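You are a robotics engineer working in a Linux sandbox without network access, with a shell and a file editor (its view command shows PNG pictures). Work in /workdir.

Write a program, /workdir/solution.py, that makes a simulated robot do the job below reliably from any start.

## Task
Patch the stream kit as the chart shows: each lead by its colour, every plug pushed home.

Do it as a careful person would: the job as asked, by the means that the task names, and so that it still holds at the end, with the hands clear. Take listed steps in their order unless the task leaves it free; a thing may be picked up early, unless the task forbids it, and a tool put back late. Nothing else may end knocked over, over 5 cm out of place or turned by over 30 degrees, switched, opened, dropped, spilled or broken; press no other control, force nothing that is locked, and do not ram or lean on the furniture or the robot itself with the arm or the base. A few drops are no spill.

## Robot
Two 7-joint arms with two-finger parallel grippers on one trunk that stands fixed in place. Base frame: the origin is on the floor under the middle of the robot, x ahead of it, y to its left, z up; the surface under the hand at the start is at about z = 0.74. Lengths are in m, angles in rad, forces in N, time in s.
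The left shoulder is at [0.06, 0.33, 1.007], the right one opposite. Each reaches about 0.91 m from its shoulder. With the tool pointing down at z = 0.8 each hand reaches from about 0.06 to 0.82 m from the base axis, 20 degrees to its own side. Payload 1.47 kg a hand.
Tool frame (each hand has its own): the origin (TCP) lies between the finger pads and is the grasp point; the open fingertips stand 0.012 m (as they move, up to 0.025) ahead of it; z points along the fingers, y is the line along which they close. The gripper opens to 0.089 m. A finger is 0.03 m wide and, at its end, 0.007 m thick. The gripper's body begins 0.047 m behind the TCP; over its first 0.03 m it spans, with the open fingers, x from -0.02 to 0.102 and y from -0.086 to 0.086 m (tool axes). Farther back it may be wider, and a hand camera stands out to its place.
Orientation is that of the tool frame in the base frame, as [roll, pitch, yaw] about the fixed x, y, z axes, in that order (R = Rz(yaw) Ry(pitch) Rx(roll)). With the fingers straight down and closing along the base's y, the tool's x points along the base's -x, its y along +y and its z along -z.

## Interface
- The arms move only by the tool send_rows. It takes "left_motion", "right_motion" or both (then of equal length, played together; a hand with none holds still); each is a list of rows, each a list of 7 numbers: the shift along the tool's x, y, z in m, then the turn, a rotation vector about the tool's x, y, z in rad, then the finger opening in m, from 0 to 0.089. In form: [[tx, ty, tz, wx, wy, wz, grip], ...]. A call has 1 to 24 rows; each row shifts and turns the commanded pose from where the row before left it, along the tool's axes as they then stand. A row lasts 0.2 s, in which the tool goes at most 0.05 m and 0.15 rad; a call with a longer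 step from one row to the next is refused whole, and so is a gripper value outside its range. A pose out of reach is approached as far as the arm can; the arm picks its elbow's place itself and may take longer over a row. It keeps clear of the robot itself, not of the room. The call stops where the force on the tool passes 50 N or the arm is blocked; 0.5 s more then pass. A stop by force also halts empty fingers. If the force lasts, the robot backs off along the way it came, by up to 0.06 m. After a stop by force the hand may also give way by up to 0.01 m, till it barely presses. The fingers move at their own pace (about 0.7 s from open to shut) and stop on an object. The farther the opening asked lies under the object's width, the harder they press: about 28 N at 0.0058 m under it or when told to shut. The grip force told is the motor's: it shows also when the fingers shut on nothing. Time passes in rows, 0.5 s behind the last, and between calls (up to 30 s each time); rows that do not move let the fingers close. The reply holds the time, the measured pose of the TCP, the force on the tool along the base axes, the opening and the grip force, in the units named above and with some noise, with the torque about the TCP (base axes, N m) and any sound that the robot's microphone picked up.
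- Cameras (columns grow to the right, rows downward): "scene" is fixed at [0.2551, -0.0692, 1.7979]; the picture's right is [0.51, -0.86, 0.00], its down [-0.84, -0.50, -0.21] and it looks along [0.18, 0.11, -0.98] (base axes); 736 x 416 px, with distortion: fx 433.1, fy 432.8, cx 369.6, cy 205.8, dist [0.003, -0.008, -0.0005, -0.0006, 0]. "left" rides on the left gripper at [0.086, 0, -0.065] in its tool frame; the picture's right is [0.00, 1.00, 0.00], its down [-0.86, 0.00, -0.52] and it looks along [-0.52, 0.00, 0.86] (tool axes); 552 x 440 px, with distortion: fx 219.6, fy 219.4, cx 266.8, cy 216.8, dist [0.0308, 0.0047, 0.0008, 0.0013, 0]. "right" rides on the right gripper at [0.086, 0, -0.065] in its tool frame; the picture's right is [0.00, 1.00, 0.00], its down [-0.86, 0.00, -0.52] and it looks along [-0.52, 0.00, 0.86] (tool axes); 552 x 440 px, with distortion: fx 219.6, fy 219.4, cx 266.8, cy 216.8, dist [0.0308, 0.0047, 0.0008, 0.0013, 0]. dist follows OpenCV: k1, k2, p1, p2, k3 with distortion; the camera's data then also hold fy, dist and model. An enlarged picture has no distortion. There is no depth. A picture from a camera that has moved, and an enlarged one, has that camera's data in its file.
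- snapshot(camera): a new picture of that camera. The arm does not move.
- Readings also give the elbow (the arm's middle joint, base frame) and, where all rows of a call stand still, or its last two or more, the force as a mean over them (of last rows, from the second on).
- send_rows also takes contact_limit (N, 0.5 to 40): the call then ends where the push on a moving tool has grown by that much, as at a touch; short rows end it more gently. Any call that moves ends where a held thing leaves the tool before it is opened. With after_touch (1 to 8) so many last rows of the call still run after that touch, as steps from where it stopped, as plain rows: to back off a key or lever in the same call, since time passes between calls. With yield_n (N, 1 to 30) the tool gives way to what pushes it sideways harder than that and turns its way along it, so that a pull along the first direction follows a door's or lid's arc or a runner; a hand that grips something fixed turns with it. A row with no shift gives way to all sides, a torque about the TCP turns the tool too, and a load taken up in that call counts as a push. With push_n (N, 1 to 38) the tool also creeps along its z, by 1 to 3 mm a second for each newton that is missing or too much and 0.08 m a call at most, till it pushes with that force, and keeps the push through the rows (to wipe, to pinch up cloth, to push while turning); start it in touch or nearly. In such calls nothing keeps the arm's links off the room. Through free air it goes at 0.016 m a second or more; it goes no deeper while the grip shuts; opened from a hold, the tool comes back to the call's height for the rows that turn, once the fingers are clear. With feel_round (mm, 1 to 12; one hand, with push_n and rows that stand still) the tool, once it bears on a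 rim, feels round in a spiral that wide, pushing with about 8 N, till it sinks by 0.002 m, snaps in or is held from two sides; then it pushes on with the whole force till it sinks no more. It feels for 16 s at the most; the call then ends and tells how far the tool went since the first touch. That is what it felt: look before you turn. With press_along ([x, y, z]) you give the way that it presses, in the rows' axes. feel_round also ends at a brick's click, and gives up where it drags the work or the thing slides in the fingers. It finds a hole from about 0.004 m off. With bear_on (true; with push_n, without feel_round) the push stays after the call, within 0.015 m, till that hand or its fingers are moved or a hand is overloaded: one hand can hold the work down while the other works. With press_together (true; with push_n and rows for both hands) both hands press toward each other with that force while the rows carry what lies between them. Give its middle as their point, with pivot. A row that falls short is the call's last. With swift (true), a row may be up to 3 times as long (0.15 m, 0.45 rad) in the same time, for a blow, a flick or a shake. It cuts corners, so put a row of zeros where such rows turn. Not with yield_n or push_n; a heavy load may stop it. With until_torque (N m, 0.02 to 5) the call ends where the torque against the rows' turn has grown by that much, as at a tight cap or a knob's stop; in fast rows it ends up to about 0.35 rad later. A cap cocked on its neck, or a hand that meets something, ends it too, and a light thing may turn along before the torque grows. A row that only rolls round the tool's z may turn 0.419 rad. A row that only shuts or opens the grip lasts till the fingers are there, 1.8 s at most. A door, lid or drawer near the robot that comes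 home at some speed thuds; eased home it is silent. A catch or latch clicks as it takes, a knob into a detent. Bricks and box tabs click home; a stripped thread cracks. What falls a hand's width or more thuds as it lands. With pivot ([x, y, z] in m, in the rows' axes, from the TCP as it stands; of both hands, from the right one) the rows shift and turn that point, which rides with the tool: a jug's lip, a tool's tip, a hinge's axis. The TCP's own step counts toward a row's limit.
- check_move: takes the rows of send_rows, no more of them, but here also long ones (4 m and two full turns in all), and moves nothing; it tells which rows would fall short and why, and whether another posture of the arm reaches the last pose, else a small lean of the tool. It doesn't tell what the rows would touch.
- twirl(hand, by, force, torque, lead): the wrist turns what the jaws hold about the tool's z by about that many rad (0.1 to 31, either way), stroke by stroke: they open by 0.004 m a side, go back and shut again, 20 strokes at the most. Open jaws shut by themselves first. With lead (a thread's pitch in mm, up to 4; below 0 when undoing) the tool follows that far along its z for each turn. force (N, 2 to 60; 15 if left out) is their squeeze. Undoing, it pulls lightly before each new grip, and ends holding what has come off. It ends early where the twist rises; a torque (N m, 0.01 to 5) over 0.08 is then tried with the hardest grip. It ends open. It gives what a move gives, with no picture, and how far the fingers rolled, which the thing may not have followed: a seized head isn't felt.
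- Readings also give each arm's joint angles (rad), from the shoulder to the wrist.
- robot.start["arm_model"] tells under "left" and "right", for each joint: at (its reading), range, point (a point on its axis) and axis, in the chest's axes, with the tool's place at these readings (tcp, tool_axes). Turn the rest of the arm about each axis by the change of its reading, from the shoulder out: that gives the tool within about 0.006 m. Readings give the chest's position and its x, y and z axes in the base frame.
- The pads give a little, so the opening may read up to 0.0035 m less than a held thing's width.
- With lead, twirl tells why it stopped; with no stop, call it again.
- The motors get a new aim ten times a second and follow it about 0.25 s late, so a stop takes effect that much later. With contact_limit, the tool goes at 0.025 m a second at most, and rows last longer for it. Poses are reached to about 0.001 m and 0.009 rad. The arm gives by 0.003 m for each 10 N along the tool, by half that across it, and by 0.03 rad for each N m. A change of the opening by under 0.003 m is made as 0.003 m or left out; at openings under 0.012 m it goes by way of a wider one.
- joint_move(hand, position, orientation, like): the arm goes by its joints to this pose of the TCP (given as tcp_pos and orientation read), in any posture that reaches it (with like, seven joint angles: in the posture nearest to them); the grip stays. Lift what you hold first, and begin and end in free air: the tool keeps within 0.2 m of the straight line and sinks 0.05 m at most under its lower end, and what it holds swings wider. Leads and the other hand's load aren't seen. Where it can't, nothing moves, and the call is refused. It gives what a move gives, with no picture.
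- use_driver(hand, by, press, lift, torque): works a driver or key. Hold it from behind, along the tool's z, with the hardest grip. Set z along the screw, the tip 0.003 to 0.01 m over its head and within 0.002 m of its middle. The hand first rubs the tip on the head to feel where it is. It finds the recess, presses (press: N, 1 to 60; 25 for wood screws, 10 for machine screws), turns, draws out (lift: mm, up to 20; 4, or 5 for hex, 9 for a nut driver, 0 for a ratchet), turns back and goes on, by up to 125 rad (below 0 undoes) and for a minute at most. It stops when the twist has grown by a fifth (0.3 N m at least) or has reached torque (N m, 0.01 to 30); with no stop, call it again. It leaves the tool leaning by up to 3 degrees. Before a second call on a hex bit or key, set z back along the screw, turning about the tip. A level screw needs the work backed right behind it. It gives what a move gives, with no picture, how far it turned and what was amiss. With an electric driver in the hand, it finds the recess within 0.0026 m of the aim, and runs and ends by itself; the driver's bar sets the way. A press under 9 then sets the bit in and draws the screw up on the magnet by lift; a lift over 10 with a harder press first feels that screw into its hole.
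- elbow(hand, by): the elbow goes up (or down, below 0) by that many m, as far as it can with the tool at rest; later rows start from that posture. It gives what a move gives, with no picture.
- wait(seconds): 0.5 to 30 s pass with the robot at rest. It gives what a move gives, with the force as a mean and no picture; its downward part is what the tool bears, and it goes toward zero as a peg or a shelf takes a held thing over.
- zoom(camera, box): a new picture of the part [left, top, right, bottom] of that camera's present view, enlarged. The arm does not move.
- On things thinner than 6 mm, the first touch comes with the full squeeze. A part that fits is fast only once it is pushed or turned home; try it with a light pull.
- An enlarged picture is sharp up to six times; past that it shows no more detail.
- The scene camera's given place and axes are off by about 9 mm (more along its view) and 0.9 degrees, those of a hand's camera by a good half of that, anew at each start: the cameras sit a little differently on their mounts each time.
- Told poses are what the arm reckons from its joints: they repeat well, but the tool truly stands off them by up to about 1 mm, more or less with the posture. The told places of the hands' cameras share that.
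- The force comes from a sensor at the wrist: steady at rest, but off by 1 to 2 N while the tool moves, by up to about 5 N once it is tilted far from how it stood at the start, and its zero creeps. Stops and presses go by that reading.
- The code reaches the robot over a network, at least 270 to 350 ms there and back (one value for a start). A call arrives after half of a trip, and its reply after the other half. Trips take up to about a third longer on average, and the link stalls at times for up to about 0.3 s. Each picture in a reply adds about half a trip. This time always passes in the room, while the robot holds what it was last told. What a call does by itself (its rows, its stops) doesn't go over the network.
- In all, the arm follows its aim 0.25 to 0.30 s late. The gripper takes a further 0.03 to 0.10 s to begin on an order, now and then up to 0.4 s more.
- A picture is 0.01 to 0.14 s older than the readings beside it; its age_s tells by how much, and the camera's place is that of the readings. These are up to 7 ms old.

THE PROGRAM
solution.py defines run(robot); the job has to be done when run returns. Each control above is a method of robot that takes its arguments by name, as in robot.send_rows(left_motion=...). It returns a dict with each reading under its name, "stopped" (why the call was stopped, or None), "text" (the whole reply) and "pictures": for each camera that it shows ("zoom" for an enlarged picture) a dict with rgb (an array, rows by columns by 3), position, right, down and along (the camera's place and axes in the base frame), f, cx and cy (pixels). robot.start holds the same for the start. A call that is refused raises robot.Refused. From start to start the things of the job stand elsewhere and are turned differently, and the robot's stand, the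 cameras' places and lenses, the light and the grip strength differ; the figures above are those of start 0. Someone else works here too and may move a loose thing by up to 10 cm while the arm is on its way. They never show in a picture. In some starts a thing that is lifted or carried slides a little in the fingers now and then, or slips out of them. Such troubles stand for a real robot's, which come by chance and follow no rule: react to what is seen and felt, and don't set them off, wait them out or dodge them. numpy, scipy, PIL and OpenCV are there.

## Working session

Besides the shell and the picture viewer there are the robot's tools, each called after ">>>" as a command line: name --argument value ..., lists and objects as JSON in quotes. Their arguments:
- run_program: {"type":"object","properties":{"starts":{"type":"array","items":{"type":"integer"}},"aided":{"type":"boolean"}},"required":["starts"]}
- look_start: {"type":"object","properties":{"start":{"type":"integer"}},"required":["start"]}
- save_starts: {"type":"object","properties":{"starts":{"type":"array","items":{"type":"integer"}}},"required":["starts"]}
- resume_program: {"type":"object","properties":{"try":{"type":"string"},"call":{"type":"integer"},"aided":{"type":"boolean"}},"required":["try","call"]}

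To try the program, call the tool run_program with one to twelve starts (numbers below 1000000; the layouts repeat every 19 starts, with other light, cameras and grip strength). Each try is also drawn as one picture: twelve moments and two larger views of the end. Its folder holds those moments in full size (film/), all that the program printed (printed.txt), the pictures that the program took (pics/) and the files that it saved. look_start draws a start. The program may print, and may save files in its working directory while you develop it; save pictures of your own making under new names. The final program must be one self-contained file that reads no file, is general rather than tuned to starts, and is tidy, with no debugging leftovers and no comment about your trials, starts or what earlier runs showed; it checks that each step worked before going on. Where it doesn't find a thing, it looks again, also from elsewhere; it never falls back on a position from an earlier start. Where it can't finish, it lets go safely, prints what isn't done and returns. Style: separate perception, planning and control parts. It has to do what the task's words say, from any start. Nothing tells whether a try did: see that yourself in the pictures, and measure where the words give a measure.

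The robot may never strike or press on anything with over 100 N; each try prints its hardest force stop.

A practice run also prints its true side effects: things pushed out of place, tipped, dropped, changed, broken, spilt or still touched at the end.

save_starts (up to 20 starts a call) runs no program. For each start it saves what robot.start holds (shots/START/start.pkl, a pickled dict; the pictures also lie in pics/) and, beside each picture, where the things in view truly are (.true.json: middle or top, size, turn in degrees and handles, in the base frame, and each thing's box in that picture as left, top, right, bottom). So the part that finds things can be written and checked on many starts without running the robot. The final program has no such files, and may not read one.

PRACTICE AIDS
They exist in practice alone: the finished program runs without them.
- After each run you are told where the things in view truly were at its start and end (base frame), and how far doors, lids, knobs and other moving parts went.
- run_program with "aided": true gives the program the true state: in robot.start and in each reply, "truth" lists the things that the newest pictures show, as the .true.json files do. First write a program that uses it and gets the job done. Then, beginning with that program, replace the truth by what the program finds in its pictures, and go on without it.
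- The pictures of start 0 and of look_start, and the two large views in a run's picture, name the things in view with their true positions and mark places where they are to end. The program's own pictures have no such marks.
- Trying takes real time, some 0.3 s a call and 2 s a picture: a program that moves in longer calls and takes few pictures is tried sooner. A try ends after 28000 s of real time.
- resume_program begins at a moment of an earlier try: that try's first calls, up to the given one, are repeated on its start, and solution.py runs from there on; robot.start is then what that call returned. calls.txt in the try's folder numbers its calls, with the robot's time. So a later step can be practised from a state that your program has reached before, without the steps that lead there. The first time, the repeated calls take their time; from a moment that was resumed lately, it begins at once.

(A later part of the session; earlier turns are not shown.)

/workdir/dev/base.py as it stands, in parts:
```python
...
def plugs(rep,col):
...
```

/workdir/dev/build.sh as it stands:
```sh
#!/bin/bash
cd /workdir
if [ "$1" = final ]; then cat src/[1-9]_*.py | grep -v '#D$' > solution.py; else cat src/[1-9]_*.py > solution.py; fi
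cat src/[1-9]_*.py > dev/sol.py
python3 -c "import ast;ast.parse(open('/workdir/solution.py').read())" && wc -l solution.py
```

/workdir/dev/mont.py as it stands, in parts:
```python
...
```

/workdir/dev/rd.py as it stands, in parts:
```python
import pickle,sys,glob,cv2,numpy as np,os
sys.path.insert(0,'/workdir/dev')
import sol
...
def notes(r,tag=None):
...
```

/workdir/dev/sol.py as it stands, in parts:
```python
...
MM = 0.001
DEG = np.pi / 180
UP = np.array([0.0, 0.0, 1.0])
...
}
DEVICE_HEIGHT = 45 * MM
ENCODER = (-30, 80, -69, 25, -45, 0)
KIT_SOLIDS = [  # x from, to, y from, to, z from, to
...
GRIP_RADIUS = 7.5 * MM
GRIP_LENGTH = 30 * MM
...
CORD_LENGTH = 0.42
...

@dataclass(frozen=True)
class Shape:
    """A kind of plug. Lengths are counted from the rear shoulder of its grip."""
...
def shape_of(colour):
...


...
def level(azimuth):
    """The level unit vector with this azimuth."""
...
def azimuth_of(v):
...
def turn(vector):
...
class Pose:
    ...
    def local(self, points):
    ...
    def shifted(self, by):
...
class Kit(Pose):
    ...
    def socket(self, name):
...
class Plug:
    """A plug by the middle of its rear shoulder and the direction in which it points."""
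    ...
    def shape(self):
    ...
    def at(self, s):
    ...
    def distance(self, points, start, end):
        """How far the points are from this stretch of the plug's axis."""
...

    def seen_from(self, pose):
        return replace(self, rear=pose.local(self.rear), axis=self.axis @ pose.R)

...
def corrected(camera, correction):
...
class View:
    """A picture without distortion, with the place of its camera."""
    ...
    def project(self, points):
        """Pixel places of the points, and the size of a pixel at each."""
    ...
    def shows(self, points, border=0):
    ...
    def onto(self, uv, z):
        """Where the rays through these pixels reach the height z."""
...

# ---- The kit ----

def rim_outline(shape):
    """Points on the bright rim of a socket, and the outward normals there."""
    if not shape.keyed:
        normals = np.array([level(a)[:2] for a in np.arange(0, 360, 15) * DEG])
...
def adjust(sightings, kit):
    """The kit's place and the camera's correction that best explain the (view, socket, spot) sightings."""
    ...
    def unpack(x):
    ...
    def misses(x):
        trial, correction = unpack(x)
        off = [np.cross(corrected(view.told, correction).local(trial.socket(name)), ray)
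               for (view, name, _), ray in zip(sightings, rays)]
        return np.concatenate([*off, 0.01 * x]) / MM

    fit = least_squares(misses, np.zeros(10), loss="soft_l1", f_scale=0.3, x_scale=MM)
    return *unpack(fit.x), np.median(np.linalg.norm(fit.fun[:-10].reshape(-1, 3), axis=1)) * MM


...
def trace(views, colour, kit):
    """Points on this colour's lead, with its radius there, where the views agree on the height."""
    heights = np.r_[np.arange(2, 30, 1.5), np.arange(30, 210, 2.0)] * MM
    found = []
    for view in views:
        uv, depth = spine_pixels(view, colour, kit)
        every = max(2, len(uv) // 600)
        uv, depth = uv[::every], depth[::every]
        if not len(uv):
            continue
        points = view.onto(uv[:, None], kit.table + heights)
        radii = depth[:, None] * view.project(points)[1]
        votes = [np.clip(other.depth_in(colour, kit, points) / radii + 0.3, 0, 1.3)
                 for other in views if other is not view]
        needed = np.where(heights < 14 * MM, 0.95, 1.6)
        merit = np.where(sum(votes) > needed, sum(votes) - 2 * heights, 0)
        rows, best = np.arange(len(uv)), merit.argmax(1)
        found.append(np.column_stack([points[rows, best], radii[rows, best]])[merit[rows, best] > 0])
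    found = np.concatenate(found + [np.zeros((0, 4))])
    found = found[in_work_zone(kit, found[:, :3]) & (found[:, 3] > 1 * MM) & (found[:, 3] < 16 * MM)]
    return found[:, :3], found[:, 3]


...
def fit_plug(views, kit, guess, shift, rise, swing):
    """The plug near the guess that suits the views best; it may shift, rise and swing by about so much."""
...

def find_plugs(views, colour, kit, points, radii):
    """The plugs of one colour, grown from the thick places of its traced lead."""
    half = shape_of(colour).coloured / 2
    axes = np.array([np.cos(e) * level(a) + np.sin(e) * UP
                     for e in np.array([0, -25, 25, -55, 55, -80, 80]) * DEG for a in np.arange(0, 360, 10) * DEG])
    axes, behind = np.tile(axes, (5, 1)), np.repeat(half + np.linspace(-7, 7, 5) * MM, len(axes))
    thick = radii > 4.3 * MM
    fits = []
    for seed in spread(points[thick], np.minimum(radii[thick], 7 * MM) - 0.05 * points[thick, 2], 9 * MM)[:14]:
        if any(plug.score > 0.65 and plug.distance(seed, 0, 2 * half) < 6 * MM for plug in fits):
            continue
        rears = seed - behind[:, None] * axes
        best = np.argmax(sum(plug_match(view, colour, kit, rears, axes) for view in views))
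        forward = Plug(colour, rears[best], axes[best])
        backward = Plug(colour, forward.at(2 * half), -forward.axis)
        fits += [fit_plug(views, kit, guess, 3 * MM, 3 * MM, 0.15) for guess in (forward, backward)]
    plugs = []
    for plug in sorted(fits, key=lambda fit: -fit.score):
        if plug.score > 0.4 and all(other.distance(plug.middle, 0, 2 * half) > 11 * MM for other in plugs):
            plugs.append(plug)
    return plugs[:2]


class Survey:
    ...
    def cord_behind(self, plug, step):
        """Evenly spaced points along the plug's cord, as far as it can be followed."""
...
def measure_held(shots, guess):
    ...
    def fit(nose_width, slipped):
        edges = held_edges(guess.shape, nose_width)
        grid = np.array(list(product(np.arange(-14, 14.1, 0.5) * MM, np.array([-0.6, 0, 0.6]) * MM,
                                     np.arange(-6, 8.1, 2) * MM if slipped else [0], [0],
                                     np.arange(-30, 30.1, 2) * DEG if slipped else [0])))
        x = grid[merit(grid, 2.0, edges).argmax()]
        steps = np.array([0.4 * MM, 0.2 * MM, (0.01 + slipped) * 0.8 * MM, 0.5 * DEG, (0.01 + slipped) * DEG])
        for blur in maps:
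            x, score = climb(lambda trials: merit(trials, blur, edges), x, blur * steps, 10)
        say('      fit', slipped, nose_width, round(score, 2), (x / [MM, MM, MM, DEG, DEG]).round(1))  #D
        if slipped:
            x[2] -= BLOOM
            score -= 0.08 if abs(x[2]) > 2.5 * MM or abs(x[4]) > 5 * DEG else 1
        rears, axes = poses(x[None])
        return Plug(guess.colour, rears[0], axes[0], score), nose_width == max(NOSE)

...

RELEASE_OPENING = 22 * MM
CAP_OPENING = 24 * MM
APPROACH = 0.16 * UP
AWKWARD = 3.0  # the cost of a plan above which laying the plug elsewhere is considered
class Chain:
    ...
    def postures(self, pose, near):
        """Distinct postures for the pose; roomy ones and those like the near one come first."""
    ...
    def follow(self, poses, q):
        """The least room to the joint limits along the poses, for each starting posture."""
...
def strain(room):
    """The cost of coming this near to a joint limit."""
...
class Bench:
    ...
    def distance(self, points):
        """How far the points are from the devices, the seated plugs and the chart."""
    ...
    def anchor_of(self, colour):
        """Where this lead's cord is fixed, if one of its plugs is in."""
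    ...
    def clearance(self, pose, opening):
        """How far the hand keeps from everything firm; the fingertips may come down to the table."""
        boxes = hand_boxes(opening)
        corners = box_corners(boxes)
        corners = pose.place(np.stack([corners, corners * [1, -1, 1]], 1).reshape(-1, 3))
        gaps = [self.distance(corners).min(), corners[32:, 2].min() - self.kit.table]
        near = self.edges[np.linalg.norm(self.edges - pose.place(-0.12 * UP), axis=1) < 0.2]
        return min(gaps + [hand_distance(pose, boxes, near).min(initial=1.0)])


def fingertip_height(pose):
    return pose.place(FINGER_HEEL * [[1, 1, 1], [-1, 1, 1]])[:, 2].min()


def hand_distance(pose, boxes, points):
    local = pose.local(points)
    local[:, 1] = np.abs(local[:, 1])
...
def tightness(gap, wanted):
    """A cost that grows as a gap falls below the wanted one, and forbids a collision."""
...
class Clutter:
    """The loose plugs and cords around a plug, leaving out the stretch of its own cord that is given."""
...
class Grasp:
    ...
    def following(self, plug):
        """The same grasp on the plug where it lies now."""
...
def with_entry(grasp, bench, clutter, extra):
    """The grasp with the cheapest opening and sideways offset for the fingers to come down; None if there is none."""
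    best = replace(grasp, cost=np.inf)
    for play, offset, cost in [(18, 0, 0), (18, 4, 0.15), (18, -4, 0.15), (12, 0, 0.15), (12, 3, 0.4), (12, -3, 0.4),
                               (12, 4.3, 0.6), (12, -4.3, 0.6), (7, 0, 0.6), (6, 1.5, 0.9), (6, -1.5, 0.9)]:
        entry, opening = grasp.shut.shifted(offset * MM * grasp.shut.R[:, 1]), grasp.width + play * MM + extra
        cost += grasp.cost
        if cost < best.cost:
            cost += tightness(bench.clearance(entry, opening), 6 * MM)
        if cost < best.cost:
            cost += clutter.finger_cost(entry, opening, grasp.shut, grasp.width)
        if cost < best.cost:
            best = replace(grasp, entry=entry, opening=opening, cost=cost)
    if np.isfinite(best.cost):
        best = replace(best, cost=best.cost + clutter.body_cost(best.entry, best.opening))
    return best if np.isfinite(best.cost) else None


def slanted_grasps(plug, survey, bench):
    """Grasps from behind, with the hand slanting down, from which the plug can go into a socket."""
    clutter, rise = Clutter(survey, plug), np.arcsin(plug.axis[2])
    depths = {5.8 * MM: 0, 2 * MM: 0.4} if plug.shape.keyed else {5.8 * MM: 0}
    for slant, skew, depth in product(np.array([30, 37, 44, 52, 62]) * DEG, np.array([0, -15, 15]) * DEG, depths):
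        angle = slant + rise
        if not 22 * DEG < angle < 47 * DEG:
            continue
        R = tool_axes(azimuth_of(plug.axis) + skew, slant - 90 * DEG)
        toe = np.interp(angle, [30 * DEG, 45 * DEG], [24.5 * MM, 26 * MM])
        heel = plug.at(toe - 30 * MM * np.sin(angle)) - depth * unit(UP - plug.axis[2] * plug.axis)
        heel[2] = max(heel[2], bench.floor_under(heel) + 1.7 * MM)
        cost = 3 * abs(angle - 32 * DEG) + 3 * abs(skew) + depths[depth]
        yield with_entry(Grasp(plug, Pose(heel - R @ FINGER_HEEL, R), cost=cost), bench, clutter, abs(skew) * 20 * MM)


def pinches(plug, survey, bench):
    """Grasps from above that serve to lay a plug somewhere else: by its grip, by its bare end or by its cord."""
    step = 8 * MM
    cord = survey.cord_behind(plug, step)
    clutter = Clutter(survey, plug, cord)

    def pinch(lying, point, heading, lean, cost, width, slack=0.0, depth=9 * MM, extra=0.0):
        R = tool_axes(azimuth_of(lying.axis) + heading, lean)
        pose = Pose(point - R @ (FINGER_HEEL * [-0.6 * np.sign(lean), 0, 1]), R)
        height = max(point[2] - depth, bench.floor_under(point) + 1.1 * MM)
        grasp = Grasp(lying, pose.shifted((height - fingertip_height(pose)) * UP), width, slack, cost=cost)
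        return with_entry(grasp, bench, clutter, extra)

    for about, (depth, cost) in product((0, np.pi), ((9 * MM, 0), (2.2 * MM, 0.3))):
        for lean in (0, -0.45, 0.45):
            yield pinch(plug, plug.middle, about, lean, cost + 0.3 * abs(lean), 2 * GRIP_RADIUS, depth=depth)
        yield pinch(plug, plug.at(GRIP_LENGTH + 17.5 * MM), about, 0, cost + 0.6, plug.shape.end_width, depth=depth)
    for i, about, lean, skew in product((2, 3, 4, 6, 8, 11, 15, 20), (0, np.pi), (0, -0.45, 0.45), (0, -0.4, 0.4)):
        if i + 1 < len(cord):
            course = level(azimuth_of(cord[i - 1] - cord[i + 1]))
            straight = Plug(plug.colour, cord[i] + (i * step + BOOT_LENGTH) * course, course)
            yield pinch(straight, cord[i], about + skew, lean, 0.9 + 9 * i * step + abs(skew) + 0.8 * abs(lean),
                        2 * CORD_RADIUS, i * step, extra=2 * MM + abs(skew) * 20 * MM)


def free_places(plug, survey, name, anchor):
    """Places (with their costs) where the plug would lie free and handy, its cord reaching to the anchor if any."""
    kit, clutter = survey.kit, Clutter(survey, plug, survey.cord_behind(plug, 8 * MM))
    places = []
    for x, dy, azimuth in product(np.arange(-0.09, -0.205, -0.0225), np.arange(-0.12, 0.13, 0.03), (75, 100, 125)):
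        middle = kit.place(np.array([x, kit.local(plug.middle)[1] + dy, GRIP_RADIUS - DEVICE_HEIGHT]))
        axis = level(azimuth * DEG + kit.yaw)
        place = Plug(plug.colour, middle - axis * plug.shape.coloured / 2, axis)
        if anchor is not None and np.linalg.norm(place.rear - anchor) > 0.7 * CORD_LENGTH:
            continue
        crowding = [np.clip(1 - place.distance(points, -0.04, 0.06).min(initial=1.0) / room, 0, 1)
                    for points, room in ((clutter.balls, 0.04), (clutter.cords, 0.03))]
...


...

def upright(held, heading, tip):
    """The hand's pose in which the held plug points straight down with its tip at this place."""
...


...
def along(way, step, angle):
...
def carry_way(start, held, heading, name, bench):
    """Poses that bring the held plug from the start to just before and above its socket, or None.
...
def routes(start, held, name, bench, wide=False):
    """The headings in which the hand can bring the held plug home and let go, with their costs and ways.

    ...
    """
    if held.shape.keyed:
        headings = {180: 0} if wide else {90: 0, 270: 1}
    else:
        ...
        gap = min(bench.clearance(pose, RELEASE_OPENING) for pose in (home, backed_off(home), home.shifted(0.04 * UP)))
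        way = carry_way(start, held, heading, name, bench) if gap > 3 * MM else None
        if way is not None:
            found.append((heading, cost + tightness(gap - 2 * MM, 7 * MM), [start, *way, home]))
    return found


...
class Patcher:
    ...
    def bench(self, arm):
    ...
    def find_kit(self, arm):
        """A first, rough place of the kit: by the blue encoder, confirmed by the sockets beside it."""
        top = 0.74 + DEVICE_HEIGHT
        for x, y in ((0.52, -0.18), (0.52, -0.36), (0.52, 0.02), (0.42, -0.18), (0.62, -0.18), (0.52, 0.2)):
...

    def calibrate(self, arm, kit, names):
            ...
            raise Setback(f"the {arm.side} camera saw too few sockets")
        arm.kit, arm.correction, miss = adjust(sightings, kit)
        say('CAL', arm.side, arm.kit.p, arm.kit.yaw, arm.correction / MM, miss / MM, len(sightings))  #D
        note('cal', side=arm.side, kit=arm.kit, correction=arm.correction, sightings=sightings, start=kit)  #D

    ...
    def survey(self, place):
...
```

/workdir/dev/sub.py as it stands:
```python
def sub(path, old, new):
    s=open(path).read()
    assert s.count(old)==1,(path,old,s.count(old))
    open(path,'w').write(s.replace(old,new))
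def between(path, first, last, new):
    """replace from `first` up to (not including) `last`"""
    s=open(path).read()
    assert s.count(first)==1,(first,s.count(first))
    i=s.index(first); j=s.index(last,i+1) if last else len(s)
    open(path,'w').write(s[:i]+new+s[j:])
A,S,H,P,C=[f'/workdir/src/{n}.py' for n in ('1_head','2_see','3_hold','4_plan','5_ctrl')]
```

```bash
cd /workdir; cp -r src src_v2; cat > /tmp/e.py <<'E'
import sys; sys.path.insert(0,'/workdir/dev')
from sub import *
# ---- head
sub(A,'''DEVICE_HEIGHT = 45 * MM
''','''TABLE_HEIGHT = 0.74
DEVICE_HEIGHT = 45 * MM
''')
sub(A,'''    def seen_from(self, pose):''','''    def pivoted(self, rotation, s):
        """The plug turned by this rotation vector about the point s along it."""
        axis = turn(rotation) @ self.axis
        return replace(self, rear=self.at(s) - s * axis, axis=axis)

    def seen_from(self, pose):''')
# ---- see
sub(S,'''        return np.concatenate([*off, 0.01 * x]) / MM

    fit = least_squares(misses, np.zeros(10), loss="soft_l1", f_scale=0.3, x_scale=MM)
    return *unpack(fit.x), np.median(np.linalg.norm(fit.fun[:-10].reshape(-1, 3), axis=1)) * MM
''','''        return np.concatenate([*off, 0.01 * x, [HEIGHT_WEIGHT * (trial.table - TABLE_HEIGHT)]]) / MM

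    return unpack(least_squares(misses, np.zeros(10), loss="soft_l1", f_scale=0.3, x_scale=MM).x)
''')
sub(S,'''# ---- The kit ----
''','''# ---- The kit ----

HEIGHT_WEIGHT = 0.3  # how much the table's given height counts, beside one sighting of a socket

''')
sub(S,'''np.where(heights < 14 * MM, 0.95, 1.6)''','''np.where((heights < 14 * MM) | (len(views) < 3), 0.95, 1.6)''')
sub(S,'''def find_plugs(views''','''def settled(views, kit, plug):
    """The plug lying flat on the table, if that suits the views as well."""
    axis, middle = level(azimuth_of(plug.axis)), plug.middle * [1, 1, 0] + (kit.table + GRIP_RADIUS) * UP
    flat = fit_plug(views, kit, Plug(plug.colour, middle - axis * plug.shape.coloured / 2, axis), 1 * MM, 0, 0.03)
    return flat if flat.score > plug.score - 0.012 else plug


def find_plugs(views''')
sub(S,'''    return plugs[:2]
''','''    return [settled(views, kit, plug) for plug in plugs[:2]]
''')
sub(C,'''        top = 0.74 + DEVICE_HEIGHT''','''        top = TABLE_HEIGHT + DEVICE_HEIGHT''')
sub(C,'''arm.kit, arm.correction, miss = adjust''','''arm.kit, arm.correction = adjust''')
sub(C,''', miss / MM, len''',''', len''')
E
python3 /tmp/e.py && dev/build.sh && cat > /tmp/t.py <<'E'
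import sys,json; sys.path.insert(0,'/workdir/dev')
from rd import *
np.set_printoptions(precision=2,suppress=True,linewidth=200,floatmode='fixed',sign=' ')
for r in ['22.1','22.2','22.3','22.4']:
  for x in notes(r,'cal'):
    out=[]
    for w in (0,0.1,0.2,0.3,0.6):
        sol.HEIGHT_WEIGHT=w
        k,c=adjust(x['sightings'],x['start']); out.append((k.p-[0,0,0.785])*1000)
    print(r,x['side'],*out)
E
python3 /tmp/t.py
```

```text
1675 solution.py
22.1 right [ 612.44 -128.34    0.52] [ 612.44 -128.34    0.51] [ 612.45 -128.34    0.49] [ 612.45 -128.34    0.46] [ 612.47 -128.35    0.36]
22.1 left [ 611.33 -127.13    0.07] [ 611.33 -127.13    0.07] [ 611.33 -127.14    0.07] [ 611.33 -127.14    0.07] [ 611.33 -127.14    0.06]
22.2 right [ 463.14 -176.89    1.56] [ 463.15 -176.89    1.54] [ 463.15 -176.89    1.51] [ 463.16 -176.89    1.47] [ 463.18 -176.90    1.34]
22.2 left [ 461.52 -177.18    0.46] [ 461.52 -177.18    0.46] [ 461.52 -177.18    0.45] [ 461.52 -177.18    0.43] [ 461.53 -177.19    0.38]
22.3 right [562.43 -27.52   0.25] [562.43 -27.52   0.25] [562.43 -27.52   0.24] [562.43 -27.53   0.22] [562.44 -27.53   0.16]
22.3 left [562.59 -28.26   0.13] [562.59 -28.26   0.12] [562.59 -28.26   0.12] [562.59 -28.26   0.12] [562.60 -28.26   0.09]
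22.4 right [ 462.04 -178.50   -2.25] [ 462.03 -178.50   -2.21] [ 462.01 -178.49   -2.14] [ 462.00 -178.49   -2.06] [ 461.95 -178.48   -1.82]
22.4 left [ 462.73 -178.50   -0.27] [ 462.73 -178.50   -0.26] [ 462.73 -178.50   -0.26] [ 462.73 -178.50   -0.25] [ 462.72 -178.50   -0.21]
```

```bash
cd /workdir; cat > /tmp/t.py <<'E'
import sys,json; sys.path.insert(0,'/workdir/dev')
from rd import *
np.set_printoptions(precision=2,suppress=True,linewidth=200,floatmode='fixed',sign=' ')
for r in ['22.2','22.4']:
  for x in notes(r,'cal')[:1]:
    res=[]
    for w in (0,30):
        sol.HEIGHT_WEIGHT=w
        k,c=adjust(x['sightings'],x['start']); print(r,x['side'],w,k.p*1000,k.yaw*57,c*1000)
        rr=[]
        for v,name,spot in x['sightings']:
            uv=v.project(spot)[0]; v2=View.__new__(View); v2.__dict__.update(v.__dict__); v2.camera=corrected(v.told,c)
            rr.append((v2.onto(uv,k.p[2])-k.socket(name))[:2]/MM)
        res.append(rr)
    for (v,name,spot),a,b in zip(x['sightings'],*res): print('  ',v.n,name.ljust(14),v.told.p-spot,a,b)
E
python3 /tmp/t.py; grep -n -m30 -E 'REFUSED|refused|socket' runs/022_start4/dbg.txt | cut -c1-120
```

```text
22.2 right 0 [ 463.14 -176.89  786.56] -0.13407445090270076 [  1.88   0.44   0.93 -11.83  -8.85   2.33]
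22.2 right 30 [ 463.44 -177.00  785.00] -0.1353869725113076 [  2.07  -2.15   1.36 -21.55  -9.08   3.14]
   13 SWITCHER VIEW  [-0.09  0.04  0.25] [-0.20 -0.12] [-0.08 -0.38]
   13 SWITCHER PGM   [-0.09 -0.00  0.25] [-0.16 -0.02] [-0.15 -0.16]
   13 SWITCHER AUX   [-0.09 -0.04  0.25] [-0.09  0.03] [-0.19 -0.12]
   15 ENCODER NET    [-0.04  0.13  0.18] [-0.22  0.02] [-0.22 -0.92]
   15 ENCODER IN     [-0.04  0.09  0.18] [-0.06 -0.07] [-0.11 -0.68]
   17 SWITCHER PGM   [-0.05 -0.06  0.22] [ 0.60 -0.02] [ 0.63  0.73]
   17 SWITCHER AUX   [-0.05 -0.11  0.22] [ 0.60  0.09] [ 0.58  0.80]
   17 SWITCHER IN 3  [-0.05 -0.15  0.22] [ 0.59  0.13] [ 0.52  0.65]
   19 SWITCHER VIEW  [-0.07  0.01  0.21] [-0.24 -0.03] [-0.17  0.07]
   19 SWITCHER PGM   [-0.08 -0.03  0.21] [-0.14 -0.05] [-0.15  0.07]
   21 SWITCHER VIEW  [-0.06  0.06  0.23] [-0.13  0.02] [-0.04 -0.05]
   21 SWITCHER PGM   [-0.06  0.02  0.23] [-0.09  0.03] [-0.03  0.07]
   21 SWITCHER AUX   [-0.06 -0.02  0.23] [-0.04  0.07] [-0.01  0.14]
   21 SWITCHER IN 3  [-0.06 -0.06  0.23] [-0.00  0.13] [ 0.00  0.15]
   23 SCREEN IN      [-0.04  0.04  0.21] [ 0.67 -0.13] [ 0.63 -0.14]
22.4 right 0 [ 462.04 -178.50  782.75] -0.13214017984203205 [-4.79 -1.94  0.39 -2.04  6.49 -0.67]
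22.4 right 30 [ 461.59 -178.31  785.00] -0.11914912180031273 [-4.54  1.23 -0.97  8.49  4.34 -2.74]
   13 SWITCHER VIEW  [-0.09  0.04  0.25] [-0.10  0.13] [-0.26  0.32]
   13 SWITCHER PGM   [-0.09  0.00  0.25] [-0.03  0.07] [-0.07  0.17]
   13 SWITCHER AUX   [-0.09 -0.04  0.25] [ 0.03  0.04] [ 0.11  0.19]
   15 ENCODER NET    [-0.04  0.13  0.19] [-0.17 -0.66] [-0.20  0.65]
   17 SWITCHER PGM   [-0.05 -0.06  0.22] [ 0.05 -0.03] [ 0.06 -1.19]
   17 SWITCHER AUX   [-0.05 -0.10  0.22] [ 0.13 -0.08] [ 0.15 -1.14]
   17 SWITCHER IN 3  [-0.05 -0.14  0.22] [ 0.18 -0.18] [ 0.22 -1.01]
   19 SWITCHER VIEW  [-0.08  0.00  0.21] [-0.13  0.05] [-0.22 -0.06]
   19 SWITCHER PGM   [-0.08 -0.03  0.21] [-0.12  0.03] [-0.12 -0.04]
   21 SWITCHER VIEW  [-0.06  0.06  0.23] [-0.09 -0.00] [-0.18  0.03]
   21 SWITCHER PGM   [-0.06  0.02  0.23] [-0.07  0.01] [-0.13 -0.05]
   21 SWITCHER AUX   [-0.06 -0.02  0.23] [ 0.00  0.05] [-0.03 -0.00]
   21 SWITCHER IN 3  [-0.06 -0.06  0.23] [ 0.07  0.10] [ 0.07  0.18]
   23 SCREEN IN      [-0.04  0.04  0.21] [ 0.32  0.04] [ 0.38  0.08]
12:[ 11   21.6]       socket ENCODER IN 1.28 [13.65 -3.  ]
13:[ 11   21.6]       socket SWITCHER VIEW 1.37 [ 0.75 -0.75]
15:[ 13   24.3]       socket SWITCHER VIEW 1.3 [0.45 0.  ]
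16:[ 13   24.3]       socket SWITCHER PGM 1.29 [ 0.75 -0.3 ]
17:[ 13   24.3]       socket SWITCHER AUX 1.29 [ 1.05 -0.6 ]
19:[ 15   27.5]       socket ENCODER NET 1.24 [0.9 0.3]
20:[ 15   27.5]       socket ENCODER IN 0.09 [1.5 0. ]
22:[ 17   30.5]       socket SWITCHER PGM 1.28 [ 1.05 -1.2 ]
23:[ 17   30.5]       socket SWITCHER AUX 1.27 [ 1.2  -1.65]
24:[ 17   30.5]       socket SWITCHER IN 3 1.27 [ 1.5  -1.95]
26:[ 19   33.2]       socket SWITCHER VIEW 1.31 [0.9 2.4]
27:[ 19   33.2]       socket SWITCHER PGM 1.3 [1.2 2.1]
29:[ 21   36.4]       socket SWITCHER VIEW 1.26 [-1.8 -2.1]
30:[ 21   36.4]       socket SWITCHER PGM 1.29 [-1.5 -2.4]
31:[ 21   36.4]       socket SWITCHER AUX 1.28 [-1.2 -2.7]
32:[ 21   36.4]       socket SWITCHER IN 3 1.3 [-0.9  -2.85]
34:[ 23   39.7]       socket SCREEN IN 1.28 [1.2 0. ]
38:[ 26   45.5]       socket SWITCHER AUX 1.25 [ 0.3 -0.9]
39:[ 26   45.5]       socket SWITCHER IN 3 1.25 [0.3  0.15]
40:[ 26   45.5]       socket SWITCHER IN 2 1.27 [0.15 1.35]
42:[ 28   49.0]       socket SWITCHER AUX 1.23 [-1.05 -3.6 ]
43:[ 28   49.0]       socket SWITCHER IN 3 1.26 [-1.05 -2.4 ]
44:[ 28   49.0]       socket SWITCHER IN 2 1.22 [-1.05 -1.2 ]
45:[ 28   49.0]       socket SWITCHER IN 1 1.22 [-1.2   0.15]
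47:[ 30   51.7]       socket SWITCHER IN 2 1.25 [-0.9   0.15]
48:[ 30   51.7]       socket SWITCHER IN 1 1.25 [-0.9   1.35]
50:[ 32   54.1]       socket SWITCHER PGM 1.14 [ 0.15 -3.3 ]
51:[ 32   54.1]       socket SWITCHER AUX 1.25 [ 0.15 -1.95]
52:[ 32   54.1]       socket SWITCHER IN 3 1.27 [ 0.   -0.75]
53:[ 32   54.1]       socket SWITCHER IN 2 1.29 [0.  0.6]
```

```bash
cd /workdir; cat > /tmp/e.py <<'E'
import sys; sys.path.insert(0,'/workdir/dev')
from sub import *
sub(S,'HEIGHT_WEIGHT = 0.3 ','HEIGHT_WEIGHT = 3 ')
# ---- hold
sub(H,'''            score -= 0.08 if abs(x[2]) > 2.5 * MM or abs(x[4]) > 5 * DEG else 1
''','''            score -= 0.1 if abs(x[2]) > 4 * MM or abs(x[4]) > 9 * DEG else 1
''')
# ---- plan
sub(P,'RELEASE_OPENING = 22 * MM','RELEASE_OPENING = 20 * MM')
sub(P,'''        return min(gaps + [hand_distance(pose, boxes, near).min(initial=1.0)])
''','''        return min(gaps + [hand_distance(pose, boxes, near).min(initial=1.0)])

    def way_up(self, pose, opening, height):
        """Poses that lift the hand by this much, first drawing it off what it may be touching."""
        if self.clearance(pose, opening) < 4 * MM:
            steps = [pose.shifted(3 * MM * (level(azimuth) + UP)) for azimuth in np.arange(0, 360, 45) * DEG]
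            pose = max(steps, key=lambda step: self.clearance(step, opening))
        return [pose, pose.shifted(height * UP)]
''')
sub(P,'''    best = replace(grasp, cost=np.inf)
''','''    if bench.clearance(grasp.shut, grasp.width) < 1 * MM:
        return None
    best = replace(grasp, cost=np.inf)
''')
sub(P,'''def slanted_grasps(plug, survey, bench):''','''def slanted_grasps(plug, clutter, bench):''')
sub(P,'''    clutter, rise = Clutter(survey, plug), np.arcsin(plug.axis[2])
''','''    rise = np.arcsin(plug.axis[2])
''')
sub(P,'''        for lean in (0, -0.45, 0.45):
            yield pinch(plug, plug.middle, about, lean, cost + 0.3 * abs(lean), 2 * GRIP_RADIUS, depth=depth)
        yield pinch(plug, plug.at(GRIP_LENGTH + 17.5 * MM), about, 0, cost + 0.6, plug.shape.end_width, depth=depth)
''','''        for s, lean in [(13, 0), (13, -0.45), (13, 0.45), (3, 0), (24, 0), (-6, 0), (35, 0)]:
            yield pinch(plug, plug.at(s * MM), about, lean, cost + 0.3 * abs(lean) + 0.025 * abs(s - 13),
                        2 * GRIP_RADIUS, depth=depth)
        yield pinch(plug, plug.at(GRIP_LENGTH + 17.5 * MM), about, 0, cost + 0.9, plug.shape.end_width, depth=depth)
''')
between(P,'def free_places(','def upright(','''def free_places(plug, survey, bench, name):
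    """Places (with their costs) where the plug would lie free and handy, within reach of its other end."""
    kit, anchor = survey.kit, bench.anchor_of(plug.colour)
    clutter = Clutter(survey, plug, survey.cord_behind(plug, 8 * MM))
    places = []
    for x, dy, azimuth in product(np.arange(-0.09, -0.205, -0.016), np.arange(-0.12, 0.13, 0.03), (75, 100, 125)):
        place = lying_at(plug.colour, kit, x, kit.local(plug.middle)[1] + dy, azimuth * DEG)
        if anchor is not None and np.linalg.norm(place.rear - anchor) > 0.7 * CORD_LENGTH:
            continue
        crowding = [np.clip(1 - place.distance(points, -0.03, 0.06).min(initial=1.0) / room, 0, 1)
                    for points, room in ((clutter.balls, 0.04), (clutter.cords, 0.03))]
        unseen = np.mean([not view.shows(place.middle, 20) for view in survey.views])
        places.append((4 * crowding[0] + 2 * crowding[1] + unseen + 2 * np.linalg.norm(place.middle - plug.middle)
                       + 0.5 * np.linalg.norm(place.axis - plug.axis) + abs(place.middle[1] - kit.socket(name)[1])
                       + 12 * max(0, x + 0.11), place))
    places = [(cost + min([4] + [grasp.cost for grasp in slanted_grasps(place, clutter, bench) if grasp]), place)
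              for cost, place in sorted(places, key=lambda option: option[0])[:14]]
    return sorted(places, key=lambda option: option[0])


def lying_at(colour, kit, x, y, azimuth):
    """A plug on the table, by the place of its middle and its azimuth in the kit's frame."""
    middle, axis = kit.place(np.array([x, y, GRIP_RADIUS - DEVICE_HEIGHT])), level(azimuth + kit.yaw)
    return Plug(colour, middle - axis * shape_of(colour).coloured / 2, axis)


def laying_way(start, grasp, place, bench):
    """Poses that lay the grasped plug at the place; one that hangs by its cord is drawn out backward."""
    down = grasp.following(place).shut
    above_plug = 0 if grasp.slack else fingertip_height(grasp.shut) - grasp.plug.middle[2] + GRIP_RADIUS
    down = down.shifted((bench.kit.table + max(above_plug + 0.5 * MM, 1.5 * MM) - fingertip_height(down)) * UP)
    lift = min(0.06 + 0.8 * grasp.slack, 0.16)
    return [*bench.way_up(start, grasp.width, lift), down.shifted(lift * (UP + 0.6 * place.axis * (grasp.slack > 0))), down]


''')
sub(P,'''        way = carry_way(start, held, heading, name, bench) if gap > 3 * MM else None
        if way is not None:
            found.append((heading, cost + tightness(gap - 2 * MM, 7 * MM), [start, *way, home]))
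    return found
''','''        way = carry_way(start, held, heading, name, bench) if gap > 1 * MM else None
        if way is not None:
            found.append((cost + tightness(gap, 9 * MM), heading, [start, *way, home]))
    return sorted(found, key=lambda route: route[0])
''')
sub(P,'''headings = {180: 0} if wide else {90: 0, 270: 1}''','''headings = {180: 0} if wide else {90: 0, 270: 2}''')
between(P,'''@dataclass(frozen=True)
class Plan:''',None,'''def first_end(plugs, marked):
    """Of a lead's two loose plugs, the one to begin with, or None.

    That is the one with the other on its left: stood upright, it lets the lead's bend fall to the front.
    Once the two have been parted, it is the one at the marked place.
    """
    if len(plugs) < 2 or min(plug.score for plug in plugs) < 0.6:
        return None
    a, b = plugs
    known = [plug for plug in plugs if marked is not None and np.linalg.norm(plug.middle - marked) < 25 * MM]
    if len(known) == 1:
        return known[0]
    return a if np.cross(a.axis + b.axis, b.middle - a.middle)[2] > 0 else b


@dataclass(frozen=True)
class Plan:
    """Which arm takes which plug, how, in what posture and along what way; place is where it lays it, if at all."""
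    side: str
    plug: Plug
    grasp: Grasp
    posture: np.ndarray
    way: list
    place: Plug
    cost: float


class Planner:
    """Plans to take a plug straight to its socket or, where that is too awkward, to lay it free first."""

    def __init__(self, survey, bench, name, chains, postures):
        self.survey, self.bench, self.name = survey, bench, name
        self.chains, self.postures = chains, postures

    def plans(self, plugs, first, wide, tried):
        """The cheapest first. A doubtful plug costs more, and so do a wrong first end and a grasp that was tried."""
        def rated(plug, grasps):
            extra = 6 * max(0, 0.8 - plug.score) + 4 * (first not in (None, plug))
            return [replace(grasp, cost=grasp.cost + extra + 2 * sum(np.linalg.norm(grasp.spot - spot) < 12 * MM
                                                                     for spot in tried))
                    for grasp in grasps if grasp is not None]

        plans = []
        for plug in plugs:
            grasps = rated(plug, slanted_grasps(plug, Clutter(self.survey, plug), self.bench))
            plans += self._followed_up(plug, grasps, lambda grasp: self._to_socket(grasp, wide))
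        if min([plan.cost for plan in plans] + [np.inf]) > AWKWARD:
            for plug in plugs:
                places = free_places(plug, self.survey, self.bench, self.name)
                grasps = rated(plug, pinches(plug, self.survey, self.bench))
                plans += self._followed_up(plug, grasps, lambda grasp: self._to_table(grasp, places))
        return sorted(plans, key=lambda plan: plan.cost)

    def _to_socket(self, grasp, wide):
        return [(cost, way, None) for cost, _, way in routes(grasp.shut, grasp.held, self.name, self.bench, wide)[:4]]

    def _to_table(self, grasp, places):
        options = ((2 + 0.5 * cost, laying_way(grasp.shut, grasp, place, self.bench), place) for cost, place in places)
        return list(islice((option for option in options if all(
            self.bench.clearance(pose, grasp.width + 8 * MM) > 2 * MM for pose in along(option[1][1:], 0.03, 0.3))), 2))

    def _followed_up(self, plug, grasps, sequels):
        """Plans that follow a grasp up with one of its sequels (cost, way, place)."""
        plans = []
        for grasp in sorted(grasps, key=lambda grasp: grasp.cost)[:16]:
            if plans and grasp.cost > min(plan.cost for plan in plans) + 0.3:
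                break
            options = sequels(grasp)
            for side, chain in self.chains.items() if options else ():
                q = chain.postures(grasp.entry.shifted(APPROACH), self.postures[side])
                for cost, way, place in options if len(q) else ():
                    costs = grasp.cost + cost + strain(chain.follow([grasp.shut, *along(way, 0.1, 0.45)], q))
                    costs += 0.8 * np.abs(grasp.shut.p[1] + way[-1].p[1] - 2 * chain.shoulder[1])
                    plans += [Plan(side, plug, grasp, q[i], way, place, costs[i])
                              for i in np.argsort(costs)[:2] if np.isfinite(costs[i])]
        return plans
''')
E
python3 /tmp/e.py && dev/build.sh
```

```text
1706 solution.py
```

```bash
cd /workdir; grep -h -B3 -A6 HOOKED runs/022_start*/dbg.txt | cut -c1-330 | head -60; grep -h -B2 -A2 'lay stopped' runs/022_start*/dbg.txt | cut -c1-330 | head -30
```

```text
[493  970.5]          . send_ l [0.429, -0.2628, 0.7683] F [-3.6, -2.2, 1.9] w 0.0036 q [0.96, 1.07, 0.1, 0.98, -0.09, 1.09, -0.59] 
[495  972.8]          . send_ l [0.4288, -0.2628, 0.7683] F [0.1, 0.3, -0.7] w 0.0164 q [0.96, 1.07, 0.1, 0.98, -0.09, 1.09, -0.59] 
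[496  975.2]          . send_ l [0.4304, -0.2617, 0.7951] F [-0.2, -0.6, -0.2] w 0.0164 q [0.96, 1.03, 0.1, 0.97, -0.09, 1.14, -0.59] ['stopped in row 2 (left hand): the force on the tool changed by as much as was asked; the commanded pose now li']
[496  975.2]    HOOKED [-0.3 -0.9  0.5]
[498  978.4]          . send_ l [0.4215, -0.29, 0.7952] F [0.0, 0.3, -0.8] w 0.0605 q [1.06, 1.17, -0.04, 0.72, 0.03, 1.25, 0.3] 
[499  982.5]          . send_ l [0.4208, -0.2884, 0.878] F [0.3, 0.3, -0.5] w 0.0605 q [1.05, 1.24, -0.03, 0.35, 0.03, 1.54, 0.3] ['left hand out of reach, approached as far as the arm can: row 3 (row 3: the arm is stretched; short by 0.011 m']
[499  982.5] ===== SWITCHER VIEW
[499  982.5]    detour
[500  983.8]          . send_ l [0.4144, -0.2873, 0.8999] F [0.1, 0.1, -0.4] w 0.0605 q [1.06, 1.19, -0.03, 0.38, 0.02, 1.56, 0.31] ['left hand out of reach, approached as far as the arm can: row 1 (row 1: the arm is stretched; short by 0.011 m']
[501  987.1]          . joint l [0.3188, 0.5604, 1.0801] F [0.2, 0.4, -0.5] w 0.0605 q [-0.59, -0.45, -0.11, 2.15, -0.05, 1.44, 0.89] 
--
[461  981.8]          . send_ l [0.5272, -0.1088, 0.7662] F [0.1, -8.3, 0.3] w 0.0096 q [0.54, 0.85, 0.29, 1.42, -0.26, 0.92, -1.12] ['stops so far: 6, the hardest at 75 N']
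[462  984.4]          . send_ l [0.5249, -0.1096, 0.7662] F [0.2, 0.5, 0.6] w 0.0319 q [0.54, 0.85, 0.29, 1.42, -0.26, 0.92, -1.12] ['stops so far: 6, the hardest at 75 N']
[463  986.8]          . send_ l [0.5295, -0.1042, 0.7927] F [0.0, -0.8, 1.8] w 0.0325 q [0.53, 0.79, 0.3, 1.43, -0.26, 0.95, -1.12] ['stops so far: 6, the hardest at 75 N', 'stopped in row 2 (left hand): the force on the tool changed by as much as was asked; the commanded pose now li']
[463  986.8]    HOOKED [-0.2 -1.3  1.2]
[465  990.7]          . send_ l [0.5216, -0.155, 0.8198] F [0.1, 0.5, 0.4] w 0.0605 q [0.72, 0.86, 0.14, 1.21, -0.12, 1.08, -0.25] ['stops so far: 6, the hardest at 75 N']
[466  997.0]          . send_ l [0.5214, -0.1559, 0.9495] F [0.3, 0.2, 0.2] w 0.0605 q [0.73, 0.78, 0.15, 0.96, -0.1, 1.4, -0.26] ['stops so far: 6, the hardest at 75 N']
[466  997.0] SETBACK the fingers did not close on the plug
[466  997.0] ===== SWITCHER VIEW
[467 1001.0]          . joint l [0.5229, -0.0654, 1.0285] F [0.2, 0.1, 0.3] w 0.0605 q [0.74, 0.67, 0.04, 0.91, -0.17, 1.7, 2.34] ['stops so far: 6, the hardest at 75 N']
[469 1003.7]          . joint l [0.5675, -0.0352, 1.0078] F [0.0, 0.1, 0.3] w 0.0605 q [0.55, 0.52, 0.08, 1.23, 0.0, 1.36, 2.19] ['stops so far: 6, the hardest at 75 N']
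[490  966.4]          . send_ l [0.4286, -0.263, 0.7674] F [-2.8, -1.0, -0.4] w 0.0036 q [0.96, 1.07, 0.1, 0.99, -0.09, 1.09, -0.59] 
[491  967.8]          . send_ l [0.4286, -0.2632, 0.7699] F [-2.4, 0.1, 1.3] w 0.0036 q [0.96, 1.06, 0.1, 0.99, -0.09, 1.09, -0.58] ['stopped in row 1 (left hand): the force on the tool changed by as much as was asked; the commanded pose now li']
[491  967.8]    lay stopped
[492  969.2]          . send_ l [0.4288, -0.2632, 0.7699] F [-4.5, 0.2, 2.0] w 0.0036 q [0.96, 1.06, 0.1, 0.98, -0.09, 1.1, -0.59] 
[493  970.5]          . send_ l [0.429, -0.2628, 0.7683] F [-3.6, -2.2, 1.9] w 0.0036 q [0.96, 1.07, 0.1, 0.98, -0.09, 1.09, -0.59] 
--
[641 1371.8]          . send_ l [0.5261, 0.3299, 0.7648] F [-5.4, 1.4, 2.2] w 0.0047 q [-0.1, 0.34, 0.1, 2.26, -0.07, 0.54, 1.2] ['stops so far: 6, the hardest at 75 N']
[642 1373.2]          . send_ l [0.524, 0.3296, 0.7651] F [-1.1, 0.0, 0.3] w 0.0031 q [-0.11, 0.34, 0.1, 2.26, -0.06, 0.55, 1.2] ['stops so far: 6, the hardest at 75 N', 'stopped in row 1 (left hand): the force on the tool changed by as much as was asked; the commanded pose now li']
[642 1373.2]    lay stopped
[643 1374.4]          . send_ l [0.5243, 0.3296, 0.765] F [-5.0, -0.2, 2.4] w 0.0031 q [-0.11, 0.34, 0.1, 2.26, -0.06, 0.55, 1.2] ['stops so far: 6, the hardest at 75 N']
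[644 1375.8]          . send_ l [0.5242, 0.3294, 0.765] F [-2.3, 0.2, 1.1] w 0.0031 q [-0.1, 0.34, 0.1, 2.26, -0.07, 0.55, 1.21] ['stops so far: 6, the hardest at 75 N', 'stopped in row 2 (left hand): the force on the tool changed by as much as was asked; the commanded pose now li']
--
[678 1460.3]          . send_ l [0.5224, 0.3289, 0.7694] F [-7.4, 4.2, 3.5] w 0.0059 q [-0.24, 0.52, 0.12, 1.95, 0.29, 1.03, -2.56] ['stops so far: 6, the hardest at 75 N']
[679 1461.7]          . send_ l [0.5211, 0.3282, 0.7699] F [-1.0, -0.6, 1.4] w 0.0031 q [-0.24, 0.52, 0.12, 1.94, 0.29, 1.04, -2.56] ['stops so far: 6, the hardest at 75 N', 'stopped in row 1 (left hand): the force on the tool changed by as much as was asked; the commanded pose now li']
[679 1461.7]    lay stopped
[680 1463.0]          . send_ l [0.5212, 0.3283, 0.7697] F [-2.5, -1.3, 1.2] w 0.0031 q [-0.24, 0.51, 0.12, 1.96, 0.29, 1.02, -2.56] ['stops so far: 6, the hardest at 75 N']
[681 1464.3]          . send_ l [0.5212, 0.3283, 0.7697] F [-0.4, -0.2, 1.0] w 0.0031 q [-0.24, 0.51, 0.12, 1.96, 0.29, 1.02, -2.56] ['stops so far: 6, the hardest at 75 N', 'stopped in row 2 (left hand): the force on the tool changed by as much as was asked; the commanded pose now li']
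--
[975 2117.6]          . send_ r [0.5245, -0.1102, 0.7653] F [-7.3, 0.6, 3.5] w 0.0037 q [0.49, 0.46, -0.05, 2.06, 0.04, 0.63, 2.46] ['stops so far: 6, the hardest at 75 N']
[976 2122.8]          . send_ r [0.5268, -0.1116, 0.8629] F [0.7, 0.0, -2.1] w 0.0037 q [0.5, 0.28, -0.07, 2.0, 0.02, 0.87, 2.49] ['stops so far: 6, the hardest at 75 N', 'stopped in row 4 (right hand): the force on the tool changed by as much as was asked; the commanded pose now l']
[976 2122.8]    lay stopped
[977 2124.1]          . send_ r [0.5254, -0.1105, 0.8634] F [1.0, 0.0, -2.0] w 0.0037 q [0.5, 0.27, -0.07, 2.01, 0.03, 0.86, 2.48] ['stops so far: 6, the hardest at 75 N']
[978 2127.8]          . send_ r [0.5241, -0.1106, 0.8025] F [-0.9, -0.8, 1.4] w 0.0037 q [0.5, 0.38, -0.06, 2.06, 0.04, 0.7, 2.46] ['stops so far: 6, the hardest at 75 N', 'stopped in row 3 (right hand): the force on the tool changed by as much as was asked; the commanded pose now l']
```

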